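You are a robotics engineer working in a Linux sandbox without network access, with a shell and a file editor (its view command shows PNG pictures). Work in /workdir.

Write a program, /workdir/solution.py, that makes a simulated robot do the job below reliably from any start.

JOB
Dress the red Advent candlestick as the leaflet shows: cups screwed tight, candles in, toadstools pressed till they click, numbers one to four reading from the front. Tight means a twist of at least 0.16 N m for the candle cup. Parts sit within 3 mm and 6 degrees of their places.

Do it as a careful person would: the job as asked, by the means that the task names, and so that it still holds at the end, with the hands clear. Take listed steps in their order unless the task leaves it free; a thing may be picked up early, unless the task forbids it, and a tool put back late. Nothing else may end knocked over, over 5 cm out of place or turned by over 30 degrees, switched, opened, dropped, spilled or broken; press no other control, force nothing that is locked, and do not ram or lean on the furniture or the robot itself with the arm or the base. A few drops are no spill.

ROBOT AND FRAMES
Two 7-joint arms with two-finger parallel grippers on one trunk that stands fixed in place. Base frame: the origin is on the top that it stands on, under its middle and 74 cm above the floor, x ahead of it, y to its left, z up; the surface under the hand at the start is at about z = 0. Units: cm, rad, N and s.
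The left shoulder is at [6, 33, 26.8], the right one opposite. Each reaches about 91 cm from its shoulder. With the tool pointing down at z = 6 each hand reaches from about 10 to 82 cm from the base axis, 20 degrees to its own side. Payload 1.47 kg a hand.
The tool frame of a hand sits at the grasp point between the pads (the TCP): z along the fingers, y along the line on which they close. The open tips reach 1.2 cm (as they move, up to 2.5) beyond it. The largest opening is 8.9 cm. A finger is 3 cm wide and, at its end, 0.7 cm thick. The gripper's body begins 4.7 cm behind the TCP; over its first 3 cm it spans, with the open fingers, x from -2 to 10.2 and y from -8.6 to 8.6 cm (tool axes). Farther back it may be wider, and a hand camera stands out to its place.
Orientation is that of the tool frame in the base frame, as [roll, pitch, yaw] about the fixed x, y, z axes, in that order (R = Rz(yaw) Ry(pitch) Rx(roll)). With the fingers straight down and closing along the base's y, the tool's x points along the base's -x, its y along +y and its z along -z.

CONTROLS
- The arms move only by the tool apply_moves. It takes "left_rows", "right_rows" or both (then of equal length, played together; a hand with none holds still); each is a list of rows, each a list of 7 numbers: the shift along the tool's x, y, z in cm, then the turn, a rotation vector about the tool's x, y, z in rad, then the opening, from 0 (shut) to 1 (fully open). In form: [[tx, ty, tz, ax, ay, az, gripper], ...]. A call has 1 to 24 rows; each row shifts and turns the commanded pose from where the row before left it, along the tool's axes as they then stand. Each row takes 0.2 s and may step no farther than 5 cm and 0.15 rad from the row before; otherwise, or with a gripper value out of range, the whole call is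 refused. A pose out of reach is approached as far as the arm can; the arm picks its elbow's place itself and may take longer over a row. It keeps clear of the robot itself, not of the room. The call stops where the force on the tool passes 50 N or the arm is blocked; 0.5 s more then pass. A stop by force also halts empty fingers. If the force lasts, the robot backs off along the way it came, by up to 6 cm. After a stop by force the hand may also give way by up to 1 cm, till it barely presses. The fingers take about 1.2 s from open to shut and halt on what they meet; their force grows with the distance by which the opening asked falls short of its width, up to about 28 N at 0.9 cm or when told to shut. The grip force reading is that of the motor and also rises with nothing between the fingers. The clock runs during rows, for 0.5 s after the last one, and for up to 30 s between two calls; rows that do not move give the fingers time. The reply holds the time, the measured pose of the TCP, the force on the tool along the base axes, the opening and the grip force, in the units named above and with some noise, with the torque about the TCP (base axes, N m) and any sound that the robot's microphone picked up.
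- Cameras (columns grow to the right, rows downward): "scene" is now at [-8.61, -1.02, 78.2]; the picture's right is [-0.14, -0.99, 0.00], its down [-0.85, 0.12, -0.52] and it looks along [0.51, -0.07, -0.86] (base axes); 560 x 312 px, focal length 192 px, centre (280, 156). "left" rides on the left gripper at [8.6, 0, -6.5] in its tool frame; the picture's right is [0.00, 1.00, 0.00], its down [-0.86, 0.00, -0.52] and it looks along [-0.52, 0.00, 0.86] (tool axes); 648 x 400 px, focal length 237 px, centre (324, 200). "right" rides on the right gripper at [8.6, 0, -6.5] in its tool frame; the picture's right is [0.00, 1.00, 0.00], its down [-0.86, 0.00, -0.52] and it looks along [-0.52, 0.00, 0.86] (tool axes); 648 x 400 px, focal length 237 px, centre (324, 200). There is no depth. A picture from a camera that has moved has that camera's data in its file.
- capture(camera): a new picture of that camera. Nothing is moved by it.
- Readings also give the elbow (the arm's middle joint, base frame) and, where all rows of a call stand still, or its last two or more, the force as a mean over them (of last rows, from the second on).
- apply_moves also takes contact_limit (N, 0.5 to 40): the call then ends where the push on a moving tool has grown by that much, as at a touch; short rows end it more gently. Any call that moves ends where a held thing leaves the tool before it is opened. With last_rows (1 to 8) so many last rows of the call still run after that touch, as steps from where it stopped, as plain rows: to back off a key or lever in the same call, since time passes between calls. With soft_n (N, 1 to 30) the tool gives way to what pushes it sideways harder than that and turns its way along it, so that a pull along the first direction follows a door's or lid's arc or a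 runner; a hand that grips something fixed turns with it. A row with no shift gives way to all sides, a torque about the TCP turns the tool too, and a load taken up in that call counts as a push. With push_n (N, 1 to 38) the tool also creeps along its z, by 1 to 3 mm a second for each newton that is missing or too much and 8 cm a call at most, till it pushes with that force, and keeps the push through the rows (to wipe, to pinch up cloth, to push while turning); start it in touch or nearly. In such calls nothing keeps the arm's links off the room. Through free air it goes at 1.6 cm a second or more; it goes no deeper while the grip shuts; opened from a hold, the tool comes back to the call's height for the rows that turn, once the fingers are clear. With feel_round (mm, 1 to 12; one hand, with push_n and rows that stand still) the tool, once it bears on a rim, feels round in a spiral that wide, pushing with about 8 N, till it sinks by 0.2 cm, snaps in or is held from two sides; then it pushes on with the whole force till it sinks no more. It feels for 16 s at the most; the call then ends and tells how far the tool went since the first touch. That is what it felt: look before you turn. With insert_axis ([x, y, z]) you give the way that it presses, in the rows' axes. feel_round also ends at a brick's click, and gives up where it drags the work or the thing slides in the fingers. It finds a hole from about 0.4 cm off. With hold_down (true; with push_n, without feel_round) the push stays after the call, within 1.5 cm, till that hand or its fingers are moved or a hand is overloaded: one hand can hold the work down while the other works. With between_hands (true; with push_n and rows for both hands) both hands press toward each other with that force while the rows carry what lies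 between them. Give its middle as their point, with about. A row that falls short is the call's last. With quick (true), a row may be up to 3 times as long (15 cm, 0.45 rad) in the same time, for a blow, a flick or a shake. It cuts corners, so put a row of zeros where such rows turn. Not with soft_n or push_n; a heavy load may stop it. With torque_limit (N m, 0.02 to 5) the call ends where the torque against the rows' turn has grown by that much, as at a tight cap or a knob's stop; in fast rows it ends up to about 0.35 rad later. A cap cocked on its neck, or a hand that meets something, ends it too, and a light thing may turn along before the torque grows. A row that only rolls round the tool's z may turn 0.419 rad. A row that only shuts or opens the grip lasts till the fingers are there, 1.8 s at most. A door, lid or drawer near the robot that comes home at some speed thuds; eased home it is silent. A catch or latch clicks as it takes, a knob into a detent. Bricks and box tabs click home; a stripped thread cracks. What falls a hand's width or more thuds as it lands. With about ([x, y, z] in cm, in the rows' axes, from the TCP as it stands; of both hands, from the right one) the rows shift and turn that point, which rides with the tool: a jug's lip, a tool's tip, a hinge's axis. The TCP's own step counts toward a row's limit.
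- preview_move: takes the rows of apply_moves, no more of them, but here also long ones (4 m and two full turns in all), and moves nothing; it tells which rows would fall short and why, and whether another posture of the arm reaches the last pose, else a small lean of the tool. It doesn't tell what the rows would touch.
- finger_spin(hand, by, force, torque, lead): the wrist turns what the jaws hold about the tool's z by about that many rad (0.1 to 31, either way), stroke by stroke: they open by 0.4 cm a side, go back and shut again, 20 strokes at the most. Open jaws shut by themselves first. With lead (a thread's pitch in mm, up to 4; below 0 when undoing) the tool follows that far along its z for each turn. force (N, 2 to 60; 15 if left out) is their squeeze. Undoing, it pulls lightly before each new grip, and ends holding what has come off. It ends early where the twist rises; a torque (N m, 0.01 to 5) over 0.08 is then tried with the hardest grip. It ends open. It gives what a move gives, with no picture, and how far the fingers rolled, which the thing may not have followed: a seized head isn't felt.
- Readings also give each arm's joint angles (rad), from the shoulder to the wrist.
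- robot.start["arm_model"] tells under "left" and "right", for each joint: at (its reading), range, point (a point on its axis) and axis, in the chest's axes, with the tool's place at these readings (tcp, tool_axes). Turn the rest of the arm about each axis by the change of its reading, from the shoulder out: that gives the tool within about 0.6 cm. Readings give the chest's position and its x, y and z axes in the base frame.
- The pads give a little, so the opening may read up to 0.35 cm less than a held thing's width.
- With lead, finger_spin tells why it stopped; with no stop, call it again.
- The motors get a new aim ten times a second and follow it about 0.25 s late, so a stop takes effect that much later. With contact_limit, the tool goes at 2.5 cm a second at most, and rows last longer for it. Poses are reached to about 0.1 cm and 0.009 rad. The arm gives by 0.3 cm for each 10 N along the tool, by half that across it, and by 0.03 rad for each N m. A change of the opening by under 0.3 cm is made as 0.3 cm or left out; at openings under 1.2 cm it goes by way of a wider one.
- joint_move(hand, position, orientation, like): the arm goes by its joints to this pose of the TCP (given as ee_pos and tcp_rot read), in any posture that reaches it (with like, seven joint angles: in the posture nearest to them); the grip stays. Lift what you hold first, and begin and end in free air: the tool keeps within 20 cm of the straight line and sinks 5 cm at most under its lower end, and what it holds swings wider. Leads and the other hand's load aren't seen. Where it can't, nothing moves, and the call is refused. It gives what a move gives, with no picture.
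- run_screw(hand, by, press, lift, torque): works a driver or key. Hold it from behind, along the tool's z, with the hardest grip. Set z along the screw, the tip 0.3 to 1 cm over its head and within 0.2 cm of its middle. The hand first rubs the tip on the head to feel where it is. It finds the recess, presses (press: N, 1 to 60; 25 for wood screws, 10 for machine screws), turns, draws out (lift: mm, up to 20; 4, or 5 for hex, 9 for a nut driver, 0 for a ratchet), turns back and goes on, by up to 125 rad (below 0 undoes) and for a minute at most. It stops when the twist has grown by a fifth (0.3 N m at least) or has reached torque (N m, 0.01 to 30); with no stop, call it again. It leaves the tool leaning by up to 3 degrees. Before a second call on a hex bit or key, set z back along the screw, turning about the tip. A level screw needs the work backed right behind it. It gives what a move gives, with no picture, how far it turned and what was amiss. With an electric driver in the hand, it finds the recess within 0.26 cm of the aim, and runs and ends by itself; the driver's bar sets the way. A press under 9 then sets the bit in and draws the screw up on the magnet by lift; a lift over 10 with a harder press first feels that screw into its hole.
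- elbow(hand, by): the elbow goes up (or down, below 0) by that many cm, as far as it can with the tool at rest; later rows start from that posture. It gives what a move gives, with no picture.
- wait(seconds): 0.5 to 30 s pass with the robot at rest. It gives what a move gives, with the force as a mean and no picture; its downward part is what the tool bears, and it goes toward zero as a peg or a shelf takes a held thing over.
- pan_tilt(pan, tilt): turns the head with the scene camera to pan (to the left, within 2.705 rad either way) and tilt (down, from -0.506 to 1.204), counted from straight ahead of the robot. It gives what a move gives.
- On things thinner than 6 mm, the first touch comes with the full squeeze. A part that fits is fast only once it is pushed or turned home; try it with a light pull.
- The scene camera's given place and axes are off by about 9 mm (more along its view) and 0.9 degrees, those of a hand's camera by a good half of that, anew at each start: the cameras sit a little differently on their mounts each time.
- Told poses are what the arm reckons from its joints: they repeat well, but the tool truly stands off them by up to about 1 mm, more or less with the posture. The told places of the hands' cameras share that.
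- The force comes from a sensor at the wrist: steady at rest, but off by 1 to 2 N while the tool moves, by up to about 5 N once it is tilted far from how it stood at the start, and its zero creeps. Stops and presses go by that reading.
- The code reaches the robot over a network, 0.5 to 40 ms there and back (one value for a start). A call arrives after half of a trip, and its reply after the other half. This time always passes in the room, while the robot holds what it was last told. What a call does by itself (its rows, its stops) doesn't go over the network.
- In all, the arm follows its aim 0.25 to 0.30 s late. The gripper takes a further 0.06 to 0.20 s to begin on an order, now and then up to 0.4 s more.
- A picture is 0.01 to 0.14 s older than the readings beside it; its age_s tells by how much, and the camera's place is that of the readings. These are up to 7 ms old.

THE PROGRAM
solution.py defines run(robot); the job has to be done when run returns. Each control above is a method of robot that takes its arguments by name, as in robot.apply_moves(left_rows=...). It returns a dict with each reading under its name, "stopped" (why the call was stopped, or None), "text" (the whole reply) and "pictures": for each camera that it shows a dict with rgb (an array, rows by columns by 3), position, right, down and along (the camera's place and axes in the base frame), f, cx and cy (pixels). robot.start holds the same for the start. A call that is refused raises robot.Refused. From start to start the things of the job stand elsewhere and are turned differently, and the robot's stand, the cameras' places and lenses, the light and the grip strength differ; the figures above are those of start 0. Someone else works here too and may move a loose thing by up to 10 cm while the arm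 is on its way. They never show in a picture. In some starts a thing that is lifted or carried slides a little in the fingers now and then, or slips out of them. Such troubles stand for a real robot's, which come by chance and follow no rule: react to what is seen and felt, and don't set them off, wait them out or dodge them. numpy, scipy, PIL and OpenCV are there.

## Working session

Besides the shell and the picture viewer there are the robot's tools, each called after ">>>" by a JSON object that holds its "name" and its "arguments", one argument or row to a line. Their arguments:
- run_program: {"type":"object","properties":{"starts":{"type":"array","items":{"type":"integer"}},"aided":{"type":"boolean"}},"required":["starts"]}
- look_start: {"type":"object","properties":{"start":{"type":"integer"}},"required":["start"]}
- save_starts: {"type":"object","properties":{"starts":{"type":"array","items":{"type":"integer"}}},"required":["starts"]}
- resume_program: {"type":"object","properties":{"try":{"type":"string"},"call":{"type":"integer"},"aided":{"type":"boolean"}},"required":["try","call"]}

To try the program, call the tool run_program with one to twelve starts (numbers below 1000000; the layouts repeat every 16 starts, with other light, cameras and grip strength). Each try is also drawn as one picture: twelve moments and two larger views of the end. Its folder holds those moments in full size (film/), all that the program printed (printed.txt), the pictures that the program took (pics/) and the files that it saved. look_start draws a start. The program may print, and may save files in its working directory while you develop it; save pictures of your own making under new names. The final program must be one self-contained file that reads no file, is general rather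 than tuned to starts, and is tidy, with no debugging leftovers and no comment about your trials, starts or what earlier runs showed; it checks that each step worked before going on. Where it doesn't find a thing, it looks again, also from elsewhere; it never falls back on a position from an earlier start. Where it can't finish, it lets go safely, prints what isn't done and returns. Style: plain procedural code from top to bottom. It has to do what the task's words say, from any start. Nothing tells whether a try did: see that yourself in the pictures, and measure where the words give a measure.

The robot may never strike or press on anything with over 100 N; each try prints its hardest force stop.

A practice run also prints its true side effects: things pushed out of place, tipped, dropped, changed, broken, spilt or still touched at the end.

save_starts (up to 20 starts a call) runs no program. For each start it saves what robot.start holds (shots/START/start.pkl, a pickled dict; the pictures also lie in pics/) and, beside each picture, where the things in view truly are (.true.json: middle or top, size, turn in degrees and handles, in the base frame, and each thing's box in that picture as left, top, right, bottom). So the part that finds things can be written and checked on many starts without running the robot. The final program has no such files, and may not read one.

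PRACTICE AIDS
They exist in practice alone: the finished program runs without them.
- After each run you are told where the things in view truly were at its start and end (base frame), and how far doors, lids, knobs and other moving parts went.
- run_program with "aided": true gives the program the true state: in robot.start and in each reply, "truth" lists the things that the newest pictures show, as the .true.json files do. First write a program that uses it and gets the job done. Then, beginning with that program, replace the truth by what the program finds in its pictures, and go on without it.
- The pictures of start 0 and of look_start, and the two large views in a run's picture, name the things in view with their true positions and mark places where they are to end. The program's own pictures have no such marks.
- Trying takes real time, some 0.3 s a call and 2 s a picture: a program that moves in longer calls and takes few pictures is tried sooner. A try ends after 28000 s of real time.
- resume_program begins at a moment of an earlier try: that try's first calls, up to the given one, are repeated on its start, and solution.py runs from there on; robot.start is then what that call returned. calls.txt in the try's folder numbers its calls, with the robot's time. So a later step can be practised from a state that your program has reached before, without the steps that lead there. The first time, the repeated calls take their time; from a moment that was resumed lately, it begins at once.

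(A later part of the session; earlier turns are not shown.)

>>> {"name": "run_program", "arguments": {
  "starts": [140,141,142,143,144,145,146,147,148,149,150,151]
}}

```text
start 140: the program ran to its end; ended at 1319 s after 693 calls; force stops 0; side effects: none; picture: runs/046_start140/film.png
truly, at the start (base frame, cm): candle trough middle [23.3, 9.6, 3.1], turned -112.0 degrees; advent candle middle [38.9, 34.8, 6.9], turned -89.0 degrees; advent candle middle [38.7, 43.3, 6.9], turned -89.0 degrees; advent candle middle [46.4, 34.9, 6.9], turned -89.0 degrees; advent candle middle [46.2, 43.4, 6.9], turned -89.0 degrees; number one sign middle [32.2, -24.9, 4.2], turned -89.0 degrees; number two sign middle [24.5, -16.5, 4.2], turned -89.0 degrees; number three sign middle [24.7, -25.0, 4.2], turned -89.0 degrees; number four sign middle [32.0, -16.4, 4.2], turned -89.0 degrees; candle cup middle [23.4, 34.5, 2.8], turned -89.0 degrees; candle cup middle [30.9, 34.6, 2.8], turned -89.0 degrees; candle cup middle [30.7, 43.1, 2.8], turned -89.0 degrees; wooden toadstool middle [40.4, -13.2, 3.6], turned -89.0 degrees; wooden toadstool middle [40.6, -20.2, 3.6], turned -89.0 degrees; wooden toadstool middle [43.0, -28.1, 2.4], turned -111.0 degrees; candlestick leaflet middle [66.1, 15.9, 13.3], turned -91.0 degrees
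truly, at the end (base frame, cm): candle trough middle [23.2, 10.0, 3.1], turned -113.0 degrees; advent candle middle [30.0, 20.8, 11.7], turned -112.0 degrees; advent candle middle [23.4, 5.4, 11.7], turned -157.0 degrees; advent candle middle [26.7, 13.1, 11.7], turned -127.0 degrees; advent candle middle [20.1, -2.4, 11.7], turned -172.0 degrees; number one sign middle [25.5, 22.7, 6.0], turned -113.0 degrees; number two sign middle [22.1, 15.0, 6.0], turned -113.0 degrees; number three sign middle [18.8, 7.3, 6.0], turned -113.0 degrees; number four sign middle [15.5, -0.5, 6.0], turned -113.0 degrees; candle cup middle [30.0, 20.8, 6.0], turned -105.0 degrees; candle cup middle [23.4, 5.3, 6.0], turned -114.0 degrees; candle cup middle [26.7, 13.1, 6.0], turned -88.0 degrees; candle cup middle [20.1, -2.4, 6.0], turned 142.0 degrees; wooden toadstool middle [25.4, 18.2, 5.5], turned -82.0 degrees; wooden toadstool middle [22.1, 10.5, 5.5], turned -67.0 degrees; wooden toadstool middle [18.8, 2.7, 5.4], turned 172.0 degrees
The candlestick is dressed.

start 141: the program ran to its end; ended at 1377 s after 721 calls; force stops 0; side effects: none; picture: runs/046_start141/film.png
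truly, at the start (base frame, cm): candle trough middle [26.3, 12.4, 3.1], turned 60.0 degrees; advent candle middle [38.5, 35.1, 6.9], turned -88.0 degrees; advent candle middle [38.3, 43.6, 6.9], turned -88.0 degrees; advent candle middle [46.0, 35.4, 6.9], turned -88.0 degrees; advent candle middle [45.8, 43.9, 6.9], turned -88.0 degrees; number one sign middle [32.4, -24.6, 4.2], turned -88.0 degrees; number two sign middle [24.7, -16.3, 4.2], turned -88.0 degrees; number three sign middle [24.9, -24.8, 4.2], turned -88.0 degrees; number four sign middle [32.1, -16.1, 4.2], turned -88.0 degrees; candle cup middle [23.1, 34.6, 2.8], turned -88.0 degrees; candle cup middle [30.5, 34.9, 2.8], turned -88.0 degrees; candle cup middle [30.3, 43.4, 2.8], turned -88.0 degrees; wooden toadstool middle [40.5, -12.8, 3.6], turned -88.0 degrees; wooden toadstool middle [40.8, -19.8, 3.6], turned -88.0 degrees; wooden toadstool middle [42.5, -23.9, 2.4], turned 36.0 degrees; candlestick leaflet middle [66.4, 2.6, 13.3], turned -89.0 degrees
truly, at the end (base frame, cm): candle trough middle [26.0, 12.5, 3.1], turned 60.0 degrees; advent candle middle [17.6, 2.7, 11.5], turned -162.0 degrees; advent candle middle [26.1, 17.2, 11.7], turned -147.0 degrees; advent candle middle [21.9, 9.9, 11.6], turned -148.0 degrees; advent candle middle [30.3, 24.4, 11.7], turned -118.0 degrees; number one sign middle [22.2, 0.1, 6.0], turned 60.0 degrees; number two sign middle [26.4, 7.4, 6.1], turned 60.0 degrees; number three sign middle [30.6, 14.6, 6.1], turned 60.0 degrees; number four sign middle [34.8, 21.9, 6.2], turned 60.0 degrees; candle cup middle [17.9, 2.6, 5.9], turned -142.0 degrees; candle cup middle [26.3, 17.1, 6.0], turned -156.0 degrees; candle cup middle [22.1, 9.9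, 5.9], turned -110.0 degrees; candle cup middle [30.5, 24.4, 6.1], turned -142.0 degrees; wooden toadstool middle [22.8, 4.6, 5.4], turned -74.0 degrees; wooden toadstool middle [31.2, 19.2, 5.6], turned -45.0 degrees
The candlestick is dressed.

start 142: the program ran to its end; ended at 1284 s after 647 calls; force stops 0; side effects: none; picture: runs/046_start142/film.png
truly, at the start (base frame, cm): candle trough middle [33.5, -2.9, 3.1], turned 71.0 degrees; advent candle middle [39.1, 23.5, 6.9], turned -90.0 degrees; advent candle middle [39.1, 32.0, 6.9], turned -90.0 degrees; advent candle middle [46.6, 23.5, 6.9], turned -90.0 degrees; advent candle middle [46.6, 32.0, 6.9], turned -90.0 degrees; number one sign middle [31.3, -36.0, 4.2], turned -90.0 degrees; number two sign middle [23.8, -27.6, 4.2], turned -90.0 degrees; number three sign middle [23.8, -36.1, 4.2], turned -90.0 degrees; number four sign middle [31.3, -27.6, 4.2], turned -90.0 degrees; candle cup middle [21.8, 23.0, 2.8], turned -69.0 degrees; candle cup middle [23.6, 31.9, 2.8], turned -90.0 degrees; candle cup middle [33.0, 22.9, 2.8], turned 13.0 degrees; candle cup middle [31.1, 32.0, 2.8], turned -90.0 degrees; wooden toadstool middle [39.7, -24.5, 3.6], turned -90.0 degrees; wooden toadstool middle [39.8, -31.5, 3.6], turned -90.0 degrees; wooden toadstool middle [37.2, -39.1, 2.4], turned -162.0 degrees
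truly, at the end (base frame, cm): candle trough middle [33.4, -2.8, 3.1], turned 71.0 degrees; advent candle middle [27.4, -14.0, 11.7], turned -139.0 degrees; advent candle middle [32.9, 1.8, 11.7], turned -139.0 degrees; advent candle middle [30.2, -6.1, 11.7], turned -139.0 degrees; advent candle middle [35.7, 9.8, 11.7], turned -124.0 degrees; number one sign middle [32.2, -15.7, 6.0], turned 72.0 degrees; number two sign middle [35.0, -7.7, 6.0], turned 71.0 degrees; number three sign middle [37.7, 0.2, 6.0], turned 71.0 degrees; number four sign middle [40.4, 8.2, 6.0], turned 71.0 degrees; candle cup middle [27.5, -14.1, 6.0], turned -95.0 degrees; candle cup middle [32.9, 1.8, 6.0], turned -132.0 degrees; candle cup middle [30.2, -6.1, 6.0], turned 103.0 degrees; candle cup middle [35.6, 9.8, 6.0], turned -148.0 degrees; wooden toadstool middle [31.9, -11.1, 5.5], turned -34.0 degrees; wooden toadstool middle [34.6, -3.2, 5.4], turned -18.0 degrees; wooden toadstool middle [37.3, 4.8, 5.5], turned -4.0 degrees
The candlestick is dressed.

start 143: the program ran to its end; ended at 1296 s after 625 calls; force stops 0; side effects: none; picture: runs/046_start143/film.png
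truly, at the start (base frame, cm): candle trough middle [15.3, 1.8, 2.6], turned 105.0 degrees; advent candle middle [39.2, 28.7, 6.9], turned -89.0 degrees; advent candle middle [39.0, 37.2, 6.9], turned -89.0 degrees; advent candle middle [46.7, 28.8, 6.9], turned -89.0 degrees; advent candle middle [46.5, 37.3, 6.9], turned -89.0 degrees; number one sign middle [32.5, -31.0, 4.2], turned -89.0 degrees; number two sign middle [24.8, -22.6, 4.2], turned -89.0 degrees; number three sign middle [25.0, -31.1, 4.2], turned -89.0 degrees; number four sign middle [32.3, -22.5, 4.2], turned -89.0 degrees; candle cup middle [23.7, 28.4, 2.8], turned -89.0 degrees; candle cup middle [24.8, 38.8, 2.8], turned -29.0 degrees; candle cup middle [31.2, 28.5, 2.8], turned -89.0 degrees; candle cup middle [31.0, 37.0, 2.8], turned -89.0 degrees; wooden toadstool middle [40.7, -19.3, 3.6], turned -89.0 degrees; wooden toadstool middle [40.9, -26.3, 3.6], turned -89.0 degrees; wooden toadstool middle [41.0, -33.3, 3.6], turned -89.0 degrees
truly, at the end (base frame, cm): candle trough middle [18.2, 2.6, 2.7], turned 104.0 degrees; advent candle middle [18.6, -10.1, 11.4], turned -163.0 degrees; advent candle middle [14.5, 6.2, 11.1], turned -160.0 degrees; advent candle middle [16.6, -2.0, 11.2], turned -165.0 degrees; advent candle middle [12.5, 14.4, 11.0], turned -165.0 degrees; number one sign middle [23.9, -8.9, 6.1], turned 104.0 degrees; number two sign middle [21.9, -0.7, 5.9], turned 104.0 degrees; number three sign middle [19.8, 7.4, 5.8], turned 104.0 degrees; number four sign middle [17.9, 15.6, 5.7], turned 104.0 degrees; candle cup middle [19.0, -10.1, 5.8], turned -142.0 degrees; candle cup middle [15.0, 6.2, 5.5], turned -114.0 degrees; candle cup middle [17.0, -1.9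, 5.6], turned -127.0 degrees; candle cup middle [13.0, 14.4, 5.3], turned 159.0 degrees; wooden toadstool middle [21.1, -5.2, 5.3], turned -44.0 degrees; wooden toadstool middle [19.1, 2.9, 5.3], turned -31.0 degrees; wooden toadstool middle [17.1, 11.1, 5.0], turned 16.0 degrees
The candlestick is dressed.

start 144: the program ran to its end; ended at 1252 s after 609 calls; force stops 0; side effects: none; picture: runs/046_start144/film.png
truly, at the start (base frame, cm): candle trough middle [33.5, -8.0, 3.1], turned 135.0 degrees; advent candle middle [40.0, 18.5, 6.9], turned -90.0 degrees; advent candle middle [40.0, 27.0, 6.9], turned -90.0 degrees; advent candle middle [47.5, 18.5, 6.9], turned -90.0 degrees; advent candle middle [47.5, 27.0, 6.9], turned -90.0 degrees; number one sign middle [32.0, -41.0, 4.2], turned -90.0 degrees; number two sign middle [24.5, -32.5, 4.2], turned -90.0 degrees; number three sign middle [24.5, -41.0, 4.2], turned -90.0 degrees; number four sign middle [32.0, -32.5, 4.2], turned -90.0 degrees; candle cup middle [22.6, 19.2, 2.8], turned -105.0 degrees; candle cup middle [24.5, 27.0, 2.8], turned -90.0 degrees; candle cup middle [31.7, 20.3, 2.8], turned -16.0 degrees; candle cup middle [32.0, 27.0, 2.8], turned -90.0 degrees; wooden toadstool middle [40.5, -29.5, 3.6], turned -90.0 degrees; wooden toadstool middle [40.5, -36.5, 3.6], turned -90.0 degrees; wooden toadstool middle [37.0, -45.9, 2.4], turned -142.0 degrees
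truly, at the end (base frame, cm): candle trough middle [33.5, -8.0, 3.1], turned 135.0 degrees; advent candle middle [41.0, -18.4, 11.7], turned -120.0 degrees; advent candle middle [29.1, -6.4, 11.7], turned -135.0 degrees; advent candle middle [35.1, -12.4, 11.7], turned -136.0 degrees; advent candle middle [23.2, -0.4, 11.7], turned -135.0 degrees; number three sign middle [32.7, -2.9, 6.0], turned 135.0 degrees; number four sign middle [26.8, 3.1, 6.0], turned 135.0 degrees; candle cup middle [35.1, -12.4, 6.0], turned -114.0 degrees; candle cup middle [29.1, -6.4, 6.0], turned -129.0 degrees; candle cup middle [41.0, -18.3, 6.0], turned -23.0 degrees; candle cup middle [23.2, -0.5, 6.0], turned -172.0 degrees; wooden toadstool middle [34.4, -7.1, 5.4], turned -105.0 degrees; wooden toadstool middle [28.4, -1.2, 5.5], turned 133.0 degrees
The candlestick is dressed.

start 145: the program ran to its end; ended at 1584 s after 857 calls; force stops 0; side effects: none; picture: runs/046_start145/film.png
truly, at the start (base frame, cm): candle trough middle [33.6, 8.9, 3.1], turned 123.0 degrees; advent candle middle [39.6, 29.9, 6.9], turned -90.0 degrees; advent candle middle [39.5, 38.4, 6.9], turned -90.0 degrees; advent candle middle [47.1, 29.9, 6.9], turned -90.0 degrees; advent candle middle [47.0, 38.4, 6.9], turned -90.0 degrees; number one sign middle [32.0, -29.7, 4.2], turned -90.0 degrees; number two sign middle [24.4, -21.2, 4.2], turned -90.0 degrees; number three sign middle [24.5, -29.7, 4.2], turned -90.0 degrees; number four sign middle [31.9, -21.2, 4.2], turned -90.0 degrees; candle cup middle [24.1, 29.8, 2.8], turned -90.0 degrees; candle cup middle [24.6, 36.5, 2.8], turned -117.0 degrees; candle cup middle [31.6, 29.8, 2.8], turned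 -90.0 degrees; candle cup middle [31.5, 38.3, 2.8], turned -90.0 degrees; wooden toadstool middle [40.4, -18.1, 3.6], turned -90.0 degrees; wooden toadstool middle [41.1, -23.3, 2.4], turned 148.0 degrees; wooden toadstool middle [40.5, -32.1, 3.6], turned -90.0 degrees
truly, at the end (base frame, cm): candle trough middle [33.6, 9.1, 3.1], turned 124.0 degrees; advent candle middle [38.9, -2.5, 11.7], turned -131.0 degrees; advent candle middle [29.6, 11.4, 11.7], turned -146.0 degrees; advent candle middle [34.2, 4.5, 11.7], turned -131.0 degrees; advent candle middle [24.9, 18.4, 11.7], turned -122.0 degrees; number one sign middle [43.0, 0.3, 6.0], turned 124.0 degrees; number two sign middle [38.4, 7.2, 6.0], turned 124.0 degrees; number three sign middle [33.7, 14.2, 6.0], turned 124.0 degrees; number four sign middle [29.0, 21.2, 6.0], turned 124.0 degrees; candle cup middle [34.2, 4.5, 6.0], turned -125.0 degrees; candle cup middle [29.6, 11.4, 6.0], turned -167.0 degrees; candle cup middle [38.9, -2.5, 6.0], turned -94.0 degrees; candle cup middle [24.9, 18.4, 6.0], turned -170.0 degrees; wooden toadstool middle [39.2, 2.7, 5.5], turned -19.0 degrees; wooden toadstool middle [29.9, 16.7, 5.4], turned 78.0 degrees; wooden toadstool middle [34.6, 9.7, 5.4], turned 34.0 degrees
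The candlestick is dressed.

start 146: the program ran to its end; ended at 1212 s after 624 calls; force stops 0; side effects: none; picture: runs/046_start146/film.png
truly, at the start (base frame, cm): candle trough middle [19.9, 0.2, 3.1], turned -101.0 degrees; advent candle middle [39.2, 30.0, 6.9], turned -90.0 degrees; advent candle middle [39.2, 38.5, 6.9], turned -90.0 degrees; advent candle middle [46.7, 30.0, 6.9], turned -90.0 degrees; advent candle middle [46.7, 38.5, 6.9], turned -90.0 degrees; number one sign middle [31.4, -29.5, 4.2], turned -90.0 degrees; number two sign middle [23.9, -21.0, 4.2], turned -90.0 degrees; number three sign middle [23.9, -29.5, 4.2], turned -90.0 degrees; number four sign middle [31.4, -21.0, 4.2], turned -90.0 degrees; candle cup middle [23.7, 30.0, 2.8], turned -90.0 degrees; candle cup middle [23.7, 38.5, 2.8], turned -90.0 degrees; candle cup middle [31.2, 30.0, 2.8], turned -90.0 degrees; candle cup middle [30.5, 36.9, 2.8], turned -95.0 degrees; wooden toadstool middle [39.9, -18.0, 3.6], turned -90.0 degrees; wooden toadstool middle [39.9, -25.0, 3.6], turned -90.0 degrees; wooden toadstool middle [39.9, -32.0, 3.6], turned -90.0 degrees
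truly, at the end (base frame, cm): candle trough middle [20.0, 0.3, 3.1], turned -100.0 degrees; advent candle middle [24.3, 12.3, 11.7], turned -146.0 degrees; advent candle middle [21.1, -4.2, 11.7], turned -175.0 degrees; advent candle middle [22.7, 4.0, 11.7], turned -145.0 degrees; advent candle middle [19.7, -12.5, 11.7], turned -175.0 degrees; number two sign middle [17.8, 4.9, 6.0], turned -101.0 degrees; number three sign middle [16.3, -3.3, 6.0], turned -100.0 degrees; number four sign middle [14.7, -11.6, 6.0], turned -100.0 degrees; candle cup middle [24.2, 12.3, 6.0], turned -126.0 degrees; candle cup middle [21.2, -4.2, 6.0], turned -166.0 degrees; candle cup middle [22.7, 4.0, 6.0], turned -111.0 degrees; candle cup middle [19.6, -12.5, 6.0], turned 159.0 degrees; wooden toadstool middle [20.3, 8.8, 5.5], turned -55.0 degrees; wooden toadstool middle [18.8, 0.5, 5.4], turned -56.0 degrees; wooden toadstool middle [17.2, -7.8, 5.4], turned -11.0 degrees
The candlestick is dressed.

start 147: the program ran to its end; ended at 1324 s after 728 calls; force stops 1, the hardest at 50 N; side effects: none; picture: runs/046_start147/film.png
truly, at the start (base frame, cm): candle trough middle [20.7, -7.2, 3.1], turned -75.0 degrees; advent candle middle [39.9, 20.7, 6.9], turned -92.0 degrees; advent candle middle [40.1, 29.2, 6.9], turned -92.0 degrees; advent candle middle [47.4, 20.5, 6.9], turned -92.0 degrees; advent candle middle [47.6, 29.0, 6.9], turned -92.0 degrees; number one sign middle [30.0, -38.5, 4.2], turned -92.0 degrees; number two sign middle [22.8, -29.8, 4.2], turned -92.0 degrees; number three sign middle [22.5, -38.2, 4.2], turned -92.0 degrees; number four sign middle [30.3, -30.0, 4.2], turned -92.0 degrees; candle cup middle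 [24.4, 21.2, 2.8], turned -92.0 degrees; candle cup middle [25.9, 31.2, 2.8], turned 0.0 degrees; candle cup middle [31.3, 19.2, 2.8], turned 148.0 degrees; candle cup middle [32.1, 29.5, 2.8], turned -92.0 degrees; wooden toadstool middle [38.8, -27.3, 3.6], turned -92.0 degrees; wooden toadstool middle [38.6, -34.3, 3.6], turned -92.0 degrees; wooden toadstool middle [38.4, -41.3, 3.6], turned -92.0 degrees
truly, at the end (base frame, cm): candle trough middle [20.9, -7.1, 3.1], turned -76.0 degrees; advent candle middle [19.7, 5.6, 11.7], turned -138.0 degrees; advent candle middle [23.8, -10.7, 11.7], turned -153.0 degrees; advent candle middle [21.8, -2.6, 11.7], turned -138.0 degrees; advent candle middle [25.9, -18.8, 11.7], turned -168.0 degrees; number one sign middle [14.9, 4.4, 6.0], turned -75.0 degrees; number two sign middle [16.9, -3.8, 6.0], turned -76.0 degrees; number three sign middle [19.0, -11.9, 6.0], turned -76.0 degrees; number four sign middle [21.0, -20.1, 6.0], turned -75.0 degrees; candle cup middle [21.8, -2.6, 6.0], turned -120.0 degrees; candle cup middle [23.8, -10.7, 6.0], turned -68.0 degrees; candle cup middle [19.7, 5.6, 6.0], turned 121.0 degrees; candle cup middle [25.9, -18.8, 6.0], turned 169.0 degrees; wooden toadstool middle [17.6, 0.7, 5.4], turned -50.0 degrees; wooden toadstool middle [19.7, -7.4, 5.5], turned 43.0 degrees; wooden toadstool middle [21.8, -15.6, 5.5], turned 42.0 degrees
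The candlestick is dressed.

start 148: the program ran to its end; ended at 1367 s after 691 calls; force stops 0; side effects: none; picture: runs/046_start148/film.png
truly, at the start (base frame, cm): candle trough middle [28.9, -0.3, 2.9], turned -176.0 degrees; advent candle middle [38.7, 27.2, 6.9], turned -90.0 degrees; advent candle middle [38.7, 35.7, 6.9], turned -90.0 degrees; advent candle middle [46.2, 27.2, 6.9], turned -90.0 degrees; advent candle middle [46.2, 35.7, 6.9], turned -90.0 degrees; number one sign middle [30.6, -32.3, 4.2], turned -90.0 degrees; number two sign middle [23.2, -23.7, 4.2], turned -90.0 degrees; number three sign middle [23.1, -32.2, 4.2], turned -90.0 degrees; number four sign middle [30.7, -23.8, 4.2], turned -90.0 degrees; candle cup middle [24.7, 28.9, 2.8], turned 6.0 degrees; candle cup middle [23.2, 35.8, 2.8], turned -90.0 degrees; candle cup middle [30.7, 27.2, 2.8], turned -90.0 degrees; candle cup middle [30.7, 35.7, 2.8], turned -90.0 degrees; wooden toadstool middle [36.3, -20.2, 2.4], turned -99.0 degrees; wooden toadstool middle [39.1, -27.8, 3.6], turned -90.0 degrees; wooden toadstool middle [39.1, -34.8, 3.6], turned -90.0 degrees
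truly, at the end (base frame, cm): candle trough middle [28.9, -0.1, 2.9], turned -176.0 degrees; advent candle middle [41.5, -1.3, 11.7], turned -116.0 degrees; advent candle middle [24.8, -2.4, 11.5], turned -146.0 degrees; advent candle middle [33.1, -1.8, 11.6], turned -131.0 degrees; advent candle middle [16.4, -2.9, 11.5], turned -161.0 degrees; number two sign middle [32.9, 3.2, 5.9], turned -176.0 degrees; number three sign middle [24.5, 2.7, 5.8], turned -176.0 degrees; number four sign middle [16.1, 2.1, 5.7], turned -177.0 degrees; candle cup middle [33.2, -1.8, 5.9], turned -29.0 degrees; candle cup middle [24.8, -2.3, 5.9], turned -155.0 degrees; candle cup middle [41.6, -1.3, 6.0], turned -94.0 degrees; candle cup middle [16.4, -2.9, 5.8], turned 160.0 degrees; wooden toadstool middle [20.4, 0.6, 5.3], turned 168.0 degrees; wooden toadstool middle [37.2, 1.6, 5.4], turned -131.0 degrees; wooden toadstool middle [28.8, 1.1, 5.4], turned -57.0 degrees
The candlestick is dressed.

start 149: the program ran to its end; ended at 1390 s after 702 calls; force stops 0; side effects: none; picture: runs/046_start149/film.png
truly, at the start (base frame, cm): candle trough middle [18.8, 5.3, 3.1], turned 77.0 degrees; advent candle middle [39.8, 28.9, 6.9], turned -93.0 degrees; advent candle middle [40.2, 37.4, 6.9], turned -93.0 degrees; advent candle middle [47.3, 28.5, 6.9], turned -93.0 degrees; advent candle middle [47.7, 37.0, 6.9], turned -93.0 degrees; number one sign middle [29.0, -30.2, 4.2], turned -93.0 degrees; number two sign middle [21.9, -21.3, 4.2], turned -93.0 degrees; number three sign middle [21.5, -29.8, 4.2], turned -93.0 degrees; number four sign middle [29.4, -21.7, 4.2], turned -93.0 degrees; candle cup middle [24.3, 29.6, 2.8], turned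 -93.0 degrees; candle cup middle [24.7, 38.1, 2.8], turned -93.0 degrees; candle cup middle [31.5, 27.4, 2.8], turned 117.0 degrees; candle cup middle [33.4, 36.8, 2.8], turned 105.0 degrees; wooden toadstool middle [38.0, -19.1, 3.6], turned -93.0 degrees; wooden toadstool middle [37.7, -26.1, 3.6], turned -93.0 degrees; wooden toadstool middle [37.4, -33.1, 3.6], turned -93.0 degrees
truly, at the end (base frame, cm): candle trough middle [21.5, 4.7, 3.1], turned 77.0 degrees; advent candle middle [16.0, -7.1, 11.4], turned -166.0 degrees; advent candle middle [19.9, 9.3, 11.6], turned -157.0 degrees; advent candle middle [17.9, 1.0, 11.5], turned -165.0 degrees; advent candle middle [21.8, 17.4, 11.8], turned -143.0 degrees; number one sign middle [21.3, -8.3, 6.0], turned 77.0 degrees; number two sign middle [23.2, -0.1, 6.1], turned 77.0 degrees; number three sign middle [25.1, 8.1, 6.3], turned 77.0 degrees; number four sign middle [27.0, 16.3, 6.4], turned 77.0 degrees; candle cup middle [16.4, -7.1, 5.7], turned -145.0 degrees; candle cup middle [20.3, 9.2, 6.0], turned -159.0 degrees; candle cup middle [18.3, 1.1, 5.9], turned 81.0 degrees; candle cup middle [22.2, 17.4, 6.1], turned 17.0 degrees; wooden toadstool middle [20.5, -3.8, 5.4], turned -60.0 degrees; wooden toadstool middle [22.5, 4.4, 5.6], turned -29.0 degrees; wooden toadstool middle [24.4, 12.6, 5.7], turned -27.0 degrees
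The candlestick is dressed.

start 150: the program ran to its end; ended at 1224 s after 626 calls; force stops 0; side effects: none; picture: runs/046_start150/film.png
truly, at the start (base frame, cm): candle trough middle [31.0, 5.7, 3.1], turned -73.0 degrees; advent candle middle [39.6, 29.0, 6.9], turned -91.0 degrees; advent candle middle [39.7, 37.5, 6.9], turned -91.0 degrees; advent candle middle [47.1, 28.9, 6.9], turned -91.0 degrees; advent candle middle [47.2, 37.4, 6.9], turned -91.0 degrees; number one sign middle [30.9, -30.4, 4.2], turned -91.0 degrees; number two sign middle [23.5, -21.8, 4.2], turned -91.0 degrees; number three sign middle [23.4, -30.3, 4.2], turned -91.0 degrees; number four sign middle [31.0, -21.9, 4.2], turned -91.0 degrees; candle cup middle [24.1, 29.2, 2.8], turned -91.0 degrees; candle cup middle [24.7, 36.9, 2.8], turned 124.0 degrees; candle cup middle [31.6, 29.1, 2.8], turned -91.0 degrees; candle cup middle [31.7, 37.6, 2.8], turned -91.0 degrees; wooden toadstool middle [39.6, -19.0, 3.6], turned -91.0 degrees; wooden toadstool middle [39.7, -23.6, 2.4], turned -4.0 degrees; wooden toadstool middle [39.4, -33.0, 3.6], turned -91.0 degrees
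truly, at the end (base frame, cm): candle trough middle [31.2, 5.9, 3.1], turned -72.0 degrees; advent candle middle [29.3, 18.5, 11.7], turned -118.0 degrees; advent candle middle [34.4, 2.5, 11.7], turned -146.0 degrees; advent candle middle [31.8, 10.5, 11.7], turned -133.0 degrees; advent candle middle [36.9, -5.5, 11.7], turned -148.0 degrees; number one sign middle [24.5, 17.0, 6.0], turned -72.0 degrees; number two sign middle [27.1, 9.0, 6.0], turned -72.0 degrees; number three sign middle [29.6, 1.0, 6.0], turned -72.0 degrees; number four sign middle [32.2, -7.0, 6.0], turned -72.0 degrees; candle cup middle [29.3, 18.5, 6.0], turned -96.0 degrees; candle cup middle [34.4, 2.5, 6.0], turned 73.0 degrees; candle cup middle [31.8, 10.5, 6.0], turned -81.0 degrees; candle cup middle [36.9, -5.5, 6.0], turned -172.0 degrees; wooden toadstool middle [27.5, 13.5, 5.4], turned -57.0 degrees; wooden toadstool middle [32.6, -2.5, 5.4], turned -28.0 degrees; wooden toadstool middle [30.1, 5.5, 5.4], turned 17.0 degrees
The candlestick is dressed.

start 151: the program ran to its end; ended at 1243 s after 618 calls; force stops 0; side effects: none; picture: runs/046_start151/film.png
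truly, at the start (base frame, cm): candle trough middle [31.8, 0.3, 3.1], turned -20.0 degrees; advent candle middle [39.9, 30.8, 6.9], turned -91.0 degrees; advent candle middle [40.1, 39.3, 6.9], turned -91.0 degrees; advent candle middle [47.4, 30.7, 6.9], turned -91.0 degrees; advent candle middle [47.6, 39.2, 6.9], turned -91.0 degrees; number one sign middle [30.9, -28.5, 4.2], turned -91.0 degrees; number two sign middle [23.6, -19.9, 4.2], turned -91.0 degrees; number three sign middle [23.4, -28.4, 4.2], turned -91.0 degrees; number four sign middle [31.1, -20.0, 4.2], turned -91.0 degrees; candle cup middle [24.4, 31.1, 2.8], turned -91.0 degrees; candle cup middle [24.6, 39.6, 2.8], turned -91.0 degrees; candle cup middle [33.6, 29.3, 2.8], turned 33.0 degrees; candle cup middle [31.6, 38.4, 2.8], turned -158.0 degrees; wooden toadstool middle [39.6, -17.2, 3.6], turned -91.0 degrees; wooden toadstool middle [39.5, -24.2, 3.6], turned -91.0 degrees; wooden toadstool middle [39.4, -31.2, 3.6], turned -91.0 degrees
truly, at the end (base frame, cm): candle trough middle [31.9, 0.5, 3.1], turned -19.0 degrees; advent candle middle [20.7, 6.6, 11.7], turned -156.0 degrees; advent candle middle [36.5, 1.1, 11.7], turned -155.0 degrees; advent candle middle [28.6, 3.8, 11.7], turned -140.0 degrees; advent candle middle [44.5, -1.7, 11.7], turned -155.0 degrees; number one sign middle [19.0, 1.9, 6.0], turned -19.0 degrees; number two sign middle [27.0, -0.9, 6.0], turned -19.0 degrees; number three sign middle [34.9, -3.7, 6.0], turned -19.0 degrees; number four sign middle [42.8, -6.4, 6.0], turned -20.0 degrees; candle cup middle [20.6, 6.6, 6.0], turned -148.0 degrees; candle cup middle [44.4, -1.7, 6.0], turned -155.0 degrees; candle cup middle [28.6, 3.8, 6.0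], turned 126.0 degrees; candle cup middle [36.5, 1.0, 6.0], turned 115.0 degrees; wooden toadstool middle [23.6, 2.2, 5.5], turned 26.0 degrees; wooden toadstool middle [31.5, -0.6, 5.5], turned -125.0 degrees; wooden toadstool middle [39.4, -3.4, 5.5], turned -111.0 degrees
The candlestick is dressed.
```

```bash
cd /workdir && cp solution.py solution_046.py && cp -r src src_046; ls runs/046_start140 | head; head -c 1500 runs/046_start140/calls.txt; echo; for s in 141 144 146 148; do echo $s $(ls runs/046_start$s/pics/*.png | tail -4); done; cat mont.py
```

```text
calls.txt
film
film.png
pics
printed.txt
solution.py
1 0.1 s preview_move
2 5.4 s apply_moves
3 7.4 s apply_moves
4 9.1 s joint_move
5 9.1 s preview_move
6 14.3 s apply_moves
7 16.6 s joint_move
8 17.7 s pan_tilt
9 18.7 s wait
10 18.7 s capture
11 21.1 s preview_move
12 25.6 s apply_moves
13 26.6 s wait
14 26.6 s capture
15 26.7 s preview_move
16 29.0 s apply_moves
17 30.0 s wait
18 30.1 s capture
19 30.1 s preview_move
20 33.6 s apply_moves
21 34.7 s wait
22 34.7 s capture
23 34.7 s preview_move
24 37.1 s apply_moves
25 38.1 s wait
26 38.1 s capture
27 38.7 s preview_move
28 42.2 s apply_moves
29 43.3 s wait
30 43.3 s capture
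31 43.3 s preview_move
32 47.0 s apply_moves
33 48.1 s wait
34 48.1 s capture
35 48.1 s preview_move
36 51.1 s apply_moves
37 52.1 s wait
38 52.1 s capture
39 52.1 s preview_move
40 55.1 s apply_moves
41 56.1 s wait
42 56.1 s capture
43 56.2 s preview_move
44 59.1 s apply_moves
45 59.9 s joint_move
46 60.0 s preview_move
47 66.0 s apply_moves
48 67.0 s wait
49 67.1 s capture
50 67.1 s preview_move
51 70.1 s apply_moves
52 71.1 s wait
53 71.1 s capture
54 71.2 s preview_move
55 74.2 s apply_moves
56 75.2 s wait
57 75.2 s capture
58 75.3 s preview_move
59 78.2 s apply_moves
60 79.2 s wait
61 79.3 s capture
62 80.1 s preview_move
63 82.8 s apply_moves
64 83.8 s wait
65 83.8 s capture
66 83.9 s preview_move
67 87.7 s apply_moves
68 88.7 s wait
69 88.7 s capture
70 88.8 s preview_move
71 91.7 s apply_moves
72 92.8 s wait
73 92.8 s capture
74 92.8 s preview_move
75 95.8 s apply_moves
76 96.8 s wait
77 96.8 s ca
141 runs/046_start141/pics/755_left.png runs/046_start141/pics/759_left.png runs/046_start141/pics/763_left.png runs/046_start141/pics/767_left.png
144 runs/046_start144/pics/639_right.png runs/046_start144/pics/643_right.png runs/046_start144/pics/647_right.png runs/046_start144/pics/651_right.png
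146 runs/046_start146/pics/653_right.png runs/046_start146/pics/657_right.png runs/046_start146/pics/662_right.png runs/046_start146/pics/666_right.png
148 runs/046_start148/pics/722_right.png runs/046_start148/pics/726_right.png runs/046_start148/pics/730_right.png runs/046_start148/pics/734_right.png
import sys,cv2,numpy as np,glob
run=sys.argv[1]; ims=[]
for n in sys.argv[2:]:
    f=glob.glob(f'runs/{run}/pics/{int(n):03d}_*.png')[0]; im=cv2.imread(f); cv2.putText(im,f.split('/')[-1],(5,20),0,0.7,(0,255,255),2); ims.append(im)
while len(ims)%3: ims.append(np.zeros_like(ims[0]))
cv2.imwrite('v/a.png',np.vstack([np.hstack(ims[i:i+3]) for i in range(0,len(ims),3)]))
```

```bash
cd /workdir && for s in 140 141 142 143 144 145 146 147 148 149 150 151; do echo "== $s spin $(grep -c finger_spin runs/046_start$s/calls.txt) capt $(grep -c capture runs/046_start$s/calls.txt)"; grep -n -i -E "stop|slip|left the|thud|crack" runs/046_start$s/calls.txt | grep -v -i "contact" | cut -c1-220 | head -5; done
```

```text
== 140 spin 10 capt 71
== 141 spin 12 capt 81
== 142 spin 11 capt 71
== 143 spin 12 capt 67
== 144 spin 12 capt 66
== 145 spin 12 capt 96
== 146 spin 12 capt 66
== 147 spin 12 capt 67
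== 148 spin 13 capt 76
== 149 spin 14 capt 72
== 150 spin 12 capt 71
== 151 spin 13 capt 66
```

```bash
cd /workdir && cat > last4.py <<'E'
import sys,cv2,numpy as np,glob
rows=[]
for run in sys.argv[1:]:
    fs=sorted(glob.glob(f'runs/{run}/pics/*.png'),key=lambda f:int(f.split('/')[-1].split('_')[0]))[-4:]
    ims=[]
    for f in fs:
        im=cv2.imread(f)[30:330,110:540].copy(); cv2.putText(im,run[4:]+' '+f.split('/')[-1],(5,20),0,0.55,(0,255,255),2); ims.append(im)
    rows.append(np.hstack(ims))
cv2.imwrite('v/a.png',np.vstack(rows))
E
python last4.py 046_start141 046_start144 046_start146 046_start148
```

```text
(no output)
```

View /workdir/v/a.png

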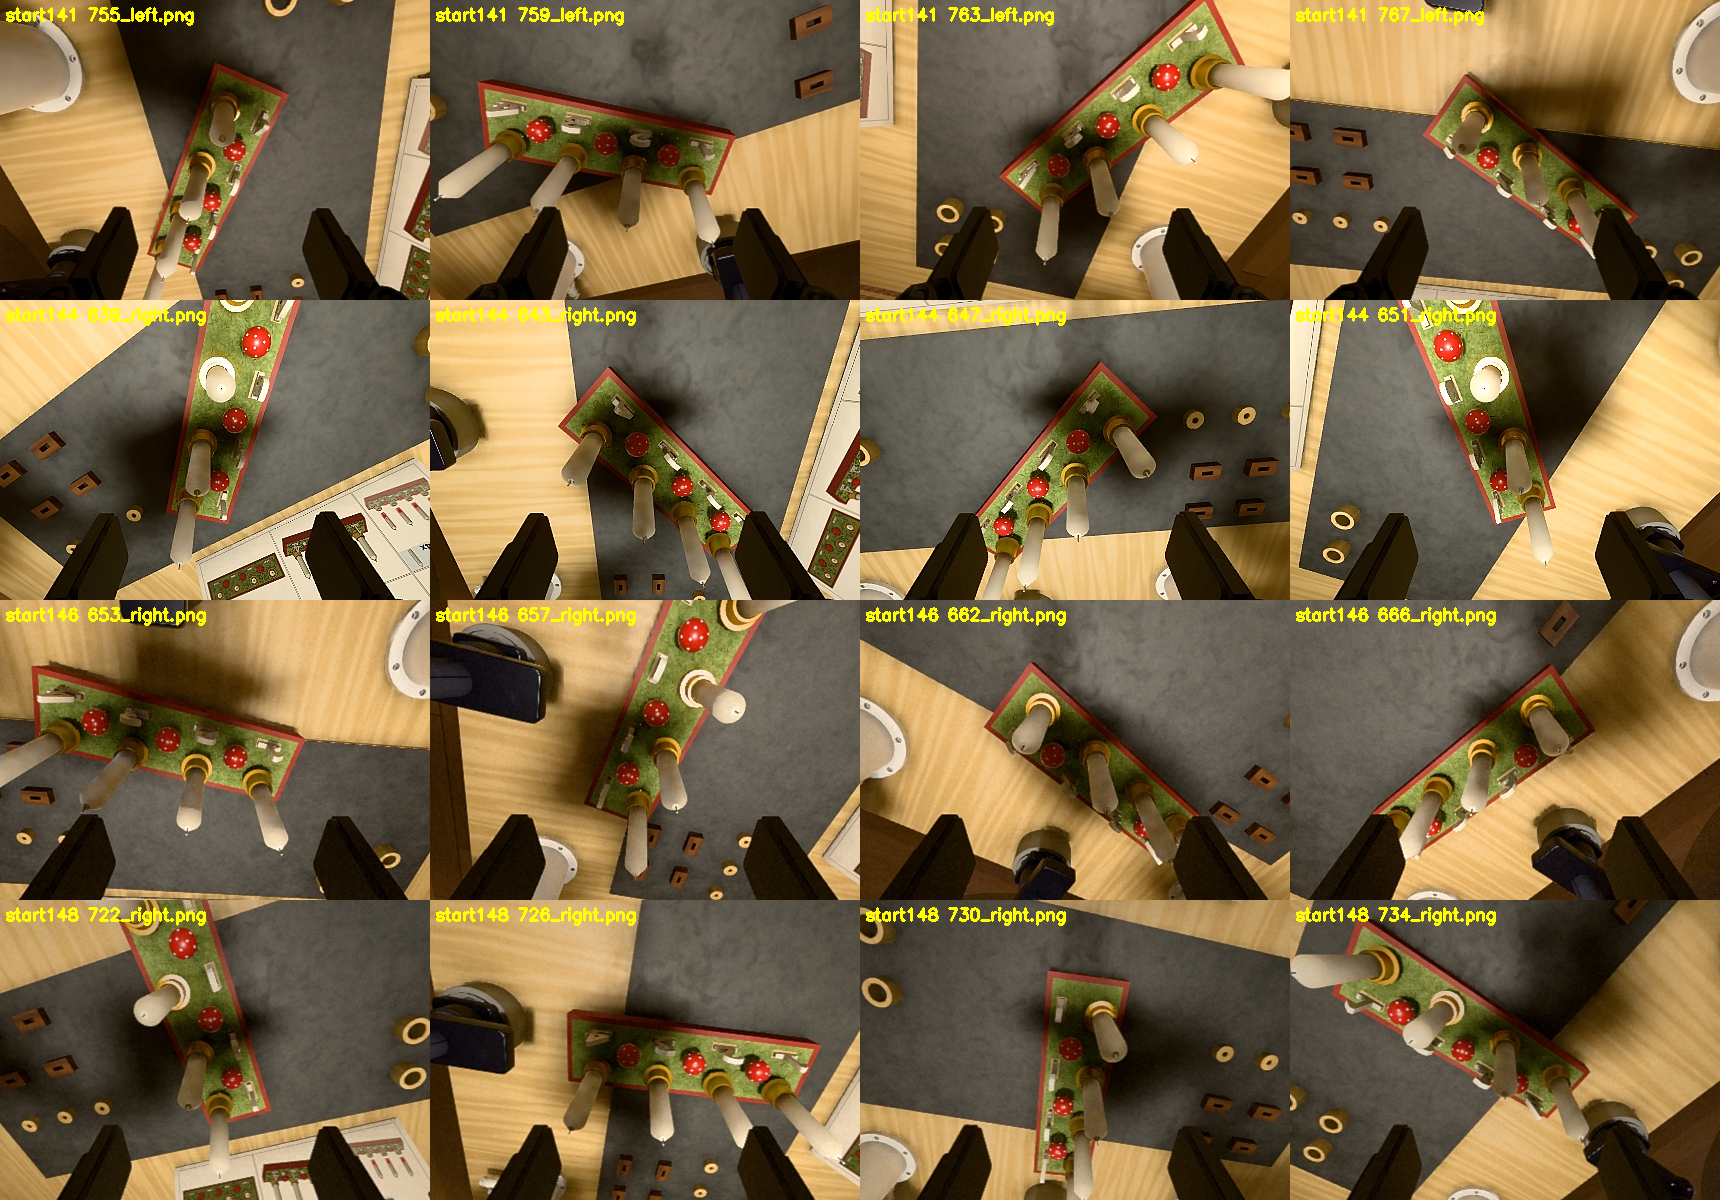

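```bash
cd /workdir && cat > meas.py <<'E'
import numpy as np
from scipy.optimize import linear_sum_assignment
# trough x,y,deg ; candles ; signs{n} ; cups ; toadstools
D={
140:((23.2,10.0,-113),[[30.0,20.8,11.7],[23.4,5.4,11.7],[26.7,13.1,11.7],[20.1,-2.4,11.7]],{0:[25.5,22.7,6.0],1:[22.1,15.0,6.0],2:[18.8,7.3,6.0],3:[15.5,-0.5,6.0]},[[30.0,20.8,6.0],[23.4,5.3,6.0],[26.7,13.1,6.0],[20.1,-2.4,6.0]],[[25.4,18.2,5.5],[22.1,10.5,5.5],[18.8,2.7,5.4]]),
141:((26.0,12.5,60),[[17.6,2.7,11.5],[26.1,17.2,11.7],[21.9,9.9,11.6],[30.3,24.4,11.7]],{0:[22.2,0.1,6.0],1:[26.4,7.4,6.1],2:[30.6,14.6,6.1],3:[34.8,21.9,6.2]},[[17.9,2.6,5.9],[26.3,17.1,6.0],[22.1,9.9,5.9],[30.5,24.4,6.1]],[[22.8,4.6,5.4],[31.2,19.2,5.6]]),
142:((33.4,-2.8,71),[[27.4,-14.0,11.7],[32.9,1.8,11.7],[30.2,-6.1,11.7],[35.7,9.8,11.7]],{0:[32.2,-15.7,6.0],1:[35.0,-7.7,6.0],2:[37.7,0.2,6.0],3:[40.4,8.2,6.0]},[[27.5,-14.1,6.0],[32.9,1.8,6.0],[30.2,-6.1,6.0],[35.6,9.8,6.0]],[[31.9,-11.1,5.5],[34.6,-3.2,5.4],[37.3,4.8,5.5]]),
143:((18.2,2.6,104),[[18.6,-10.1,11.4],[14.5,6.2,11.1],[16.6,-2.0,11.2],[12.5,14.4,11.0]],{0:[23.9,-8.9,6.1],1:[21.9,-0.7,5.9],2:[19.8,7.4,5.8],3:[17.9,15.6,5.7]},[[19.0,-10.1,5.8],[15.0,6.2,5.5],[17.0,-1.9,5.6],[13.0,14.4,5.3]],[[21.1,-5.2,5.3],[19.1,2.9,5.3],[17.1,11.1,5.0]]),
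144:((33.5,-8.0,135),[[41.0,-18.4,11.7],[29.1,-6.4,11.7],[35.1,-12.4,11.7],[23.2,-0.4,11.7]],{2:[32.7,-2.9,6.0],3:[26.8,3.1,6.0]},[[35.1,-12.4,6.0],[29.1,-6.4,6.0],[41.0,-18.3,6.0],[23.2,-0.5,6.0]],[[34.4,-7.1,5.4],[28.4,-1.2,5.5]]),
145:((33.6,9.1,124),[[38.9,-2.5,11.7],[29.6,11.4,11.7],[34.2,4.5,11.7],[24.9,18.4,11.7]],{0:[43.0,0.3,6.0],1:[38.4,7.2,6.0],2:[33.7,14.2,6.0],3:[29.0,21.2,6.0]},[[34.2,4.5,6.0],[29.6,11.4,6.0],[38.9,-2.5,6.0],[24.9,18.4,6.0]],[[39.2,2.7,5.5],[29.9,16.7,5.4],[34.6,9.7,5.4]]),
146:((20.0,0.3,-100),[[24.3,12.3,11.7],[21.1,-4.2,11.7],[22.7,4.0,11.7],[19.7,-12.5,11.7]],{1:[17.8,4.9,6.0],2:[16.3,-3.3,6.0],3:[14.7,-11.6,6.0]},[[24.2,12.3,6.0],[21.2,-4.2,6.0],[22.7,4.0,6.0],[19.6,-12.5,6.0]],[[20.3,8.8,5.5],[18.8,0.5,5.4],[17.2,-7.8,5.4]]),
147:((20.9,-7.1,-76),[[19.7,5.6,11.7],[23.8,-10.7,11.7],[21.8,-2.6,11.7],[25.9,-18.8,11.7]],{0:[14.9,4.4,6.0],1:[16.9,-3.8,6.0],2:[19.0,-11.9,6.0],3:[21.0,-20.1,6.0]},[[21.8,-2.6,6.0],[23.8,-10.7,6.0],[19.7,5.6,6.0],[25.9,-18.8,6.0]],[[17.6,0.7,5.4],[19.7,-7.4,5.5],[21.8,-15.6,5.5]]),
148:((28.9,-0.1,-176),[[41.5,-1.3,11.7],[24.8,-2.4,11.5],[33.1,-1.8,11.6],[16.4,-2.9,11.5]],{1:[32.9,3.2,5.9],2:[24.5,2.7,5.8],3:[16.1,2.1,5.7]},[[33.2,-1.8,5.9],[24.8,-2.3,5.9],[41.6,-1.3,6.0],[16.4,-2.9,5.8]],[[20.4,0.6,5.3],[37.2,1.6,5.4],[28.8,1.1,5.4]]),
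149:((21.5,4.7,77),[[16.0,-7.1,11.4],[19.9,9.3,11.6],[17.9,1.0,11.5],[21.8,17.4,11.8]],{0:[21.3,-8.3,6.0],1:[23.2,-0.1,6.1],2:[25.1,8.1,6.3],3:[27.0,16.3,6.4]},[[16.4,-7.1,5.7],[20.3,9.2,6.0],[18.3,1.1,5.9],[22.2,17.4,6.1]],[[20.5,-3.8,5.4],[22.5,4.4,5.6],[24.4,12.6,5.7]]),
150:((31.2,5.9,-72),[[29.3,18.5,11.7],[34.4,2.5,11.7],[31.8,10.5,11.7],[36.9,-5.5,11.7]],{0:[24.5,17.0,6.0],1:[27.1,9.0,6.0],2:[29.6,1.0,6.0],3:[32.2,-7.0,6.0]},[[29.3,18.5,6.0],[34.4,2.5,6.0],[31.8,10.5,6.0],[36.9,-5.5,6.0]],[[27.5,13.5,5.4],[32.6,-2.5,5.4],[30.1,5.5,5.4]]),
151:((31.9,0.5,-19),[[20.7,6.6,11.7],[36.5,1.1,11.7],[28.6,3.8,11.7],[44.5,-1.7,11.7]],{0:[19.0,1.9,6.0],1:[27.0,-0.9,6.0],2:[34.9,-3.7,6.0],3:[42.8,-6.4,6.0]},[[20.6,6.6,6.0],[44.4,-1.7,6.0],[28.6,3.8,6.0],[36.5,1.0,6.0]],[[23.6,2.2,5.5],[31.5,-0.6,5.5],[39.4,-3.4,5.5]]),
}
X=(-12.6,-4.2,4.2,12.6)
N={'candle':[(x,2,1.58+12/2) for x in X],'cup':[(x,2,3.74/2) for x in X],'toad':[(x,-1.2,-1.2+5.05/2) for x in(-8.4,0,8.4)]}
for s,(t,ca,si,cu,to) in D.items():
    a=np.radians(t[2]);R=np.array([[np.cos(a),-np.sin(a),0],[np.sin(a),np.cos(a),0],[0,0,1]])
    P=[];Q=[];K=[]
    for k,pts in(('candle',ca),('cup',cu),('toad',to)):
        n=np.array(N[k]);w=n@R.T+[t[0],t[1],4.1];pts=np.array(pts)
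        i,j=linear_sum_assignment(np.linalg.norm(pts[:,None]-w,axis=2));P+=list(n[j]);Q+=list(pts[i]);K+=[k]*len(i)
    for i,p in si.items(): P.append((X[i],-3,-1.2+3.05));Q.append(p);K.append('sign')
    P=np.array(P);Q=np.array(Q);U,_,V=np.linalg.svd((Q-Q.mean(0)).T@(P-P.mean(0)));R=U@np.diag([1,1,np.linalg.det(U@V)])@V
    e=np.linalg.norm((P-P.mean(0))@R.T+Q.mean(0)-Q,axis=1)
    print(s,len(P),'worst %.1f mm (%s)'%(10*e.max(),K[e.argmax()]),'trough tilt %.1f deg'%np.degrees(np.arccos(R[2,2])))
E
python meas.py
python - <<'E'
import cv2,numpy as np,glob
print(sorted(glob.glob('/workdir/runs/046_start144/film/*')))
def c(run,n,x,y,w=150,h=100):
    im=cv2.imread(glob.glob(f'/workdir/runs/046_start{run}/pics/{n}_*.png')[0]);x+=110;y+=30
    return cv2.resize(im[y-h//2:y+h//2,x-w//2:x+w//2],None,fx=4,fy=4,interpolation=cv2.INTER_CUBIC)
r1=np.hstack([c(144,643,225,130),c(144,647,205,130),c(144,651,195,170)])
r2=np.hstack([c(146,653,240,140),c(148,726,345,155),c(148,722,235,170)])
cv2.imwrite('/workdir/v/b.png',np.clip(np.vstack([r1,r2])*1.4,0,255).astype(np.uint8))
E
```

```text
140 15 worst 1.1 mm (sign) trough tilt 0.0 deg
141 14 worst 0.9 mm (candle) trough tilt 2.1 deg
142 15 worst 0.8 mm (candle) trough tilt 0.3 deg
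143 15 worst 1.0 mm (candle) trough tilt 4.5 deg
144 12 worst 0.7 mm (candle) trough tilt 0.1 deg
145 15 worst 0.8 mm (sign) trough tilt 0.0 deg
146 14 worst 0.9 mm (candle) trough tilt 0.2 deg
147 15 worst 0.7 mm (toad) trough tilt 0.1 deg
148 14 worst 0.8 mm (candle) trough tilt 0.5 deg
149 15 worst 0.9 mm (candle) trough tilt 4.0 deg
150 15 worst 0.7 mm (toad) trough tilt 0.0 deg
151 15 worst 0.6 mm (cup) trough tilt 0.3 deg
['/workdir/runs/046_start144/film/00_0s.png', '/workdir/runs/046_start144/film/01_23s.png', '/workdir/runs/046_start144/film/02_54s.png', '/workdir/runs/046_start144/film/03_76s.png', '/workdir/runs/046_start144/film/04_121s.png', '/workdir/runs/046_start144/film/05_159s.png', '/workdir/runs/046_start144/film/06_295s.png', '/workdir/runs/046_start144/film/07_422s.png', '/workdir/runs/046_start144/film/08_597s.png', '/workdir/runs/046_start144/film/09_799s.png', '/workdir/runs/046_start144/film/10_1036s.png', '/workdir/runs/046_start144/film/11_1252s.png']
```

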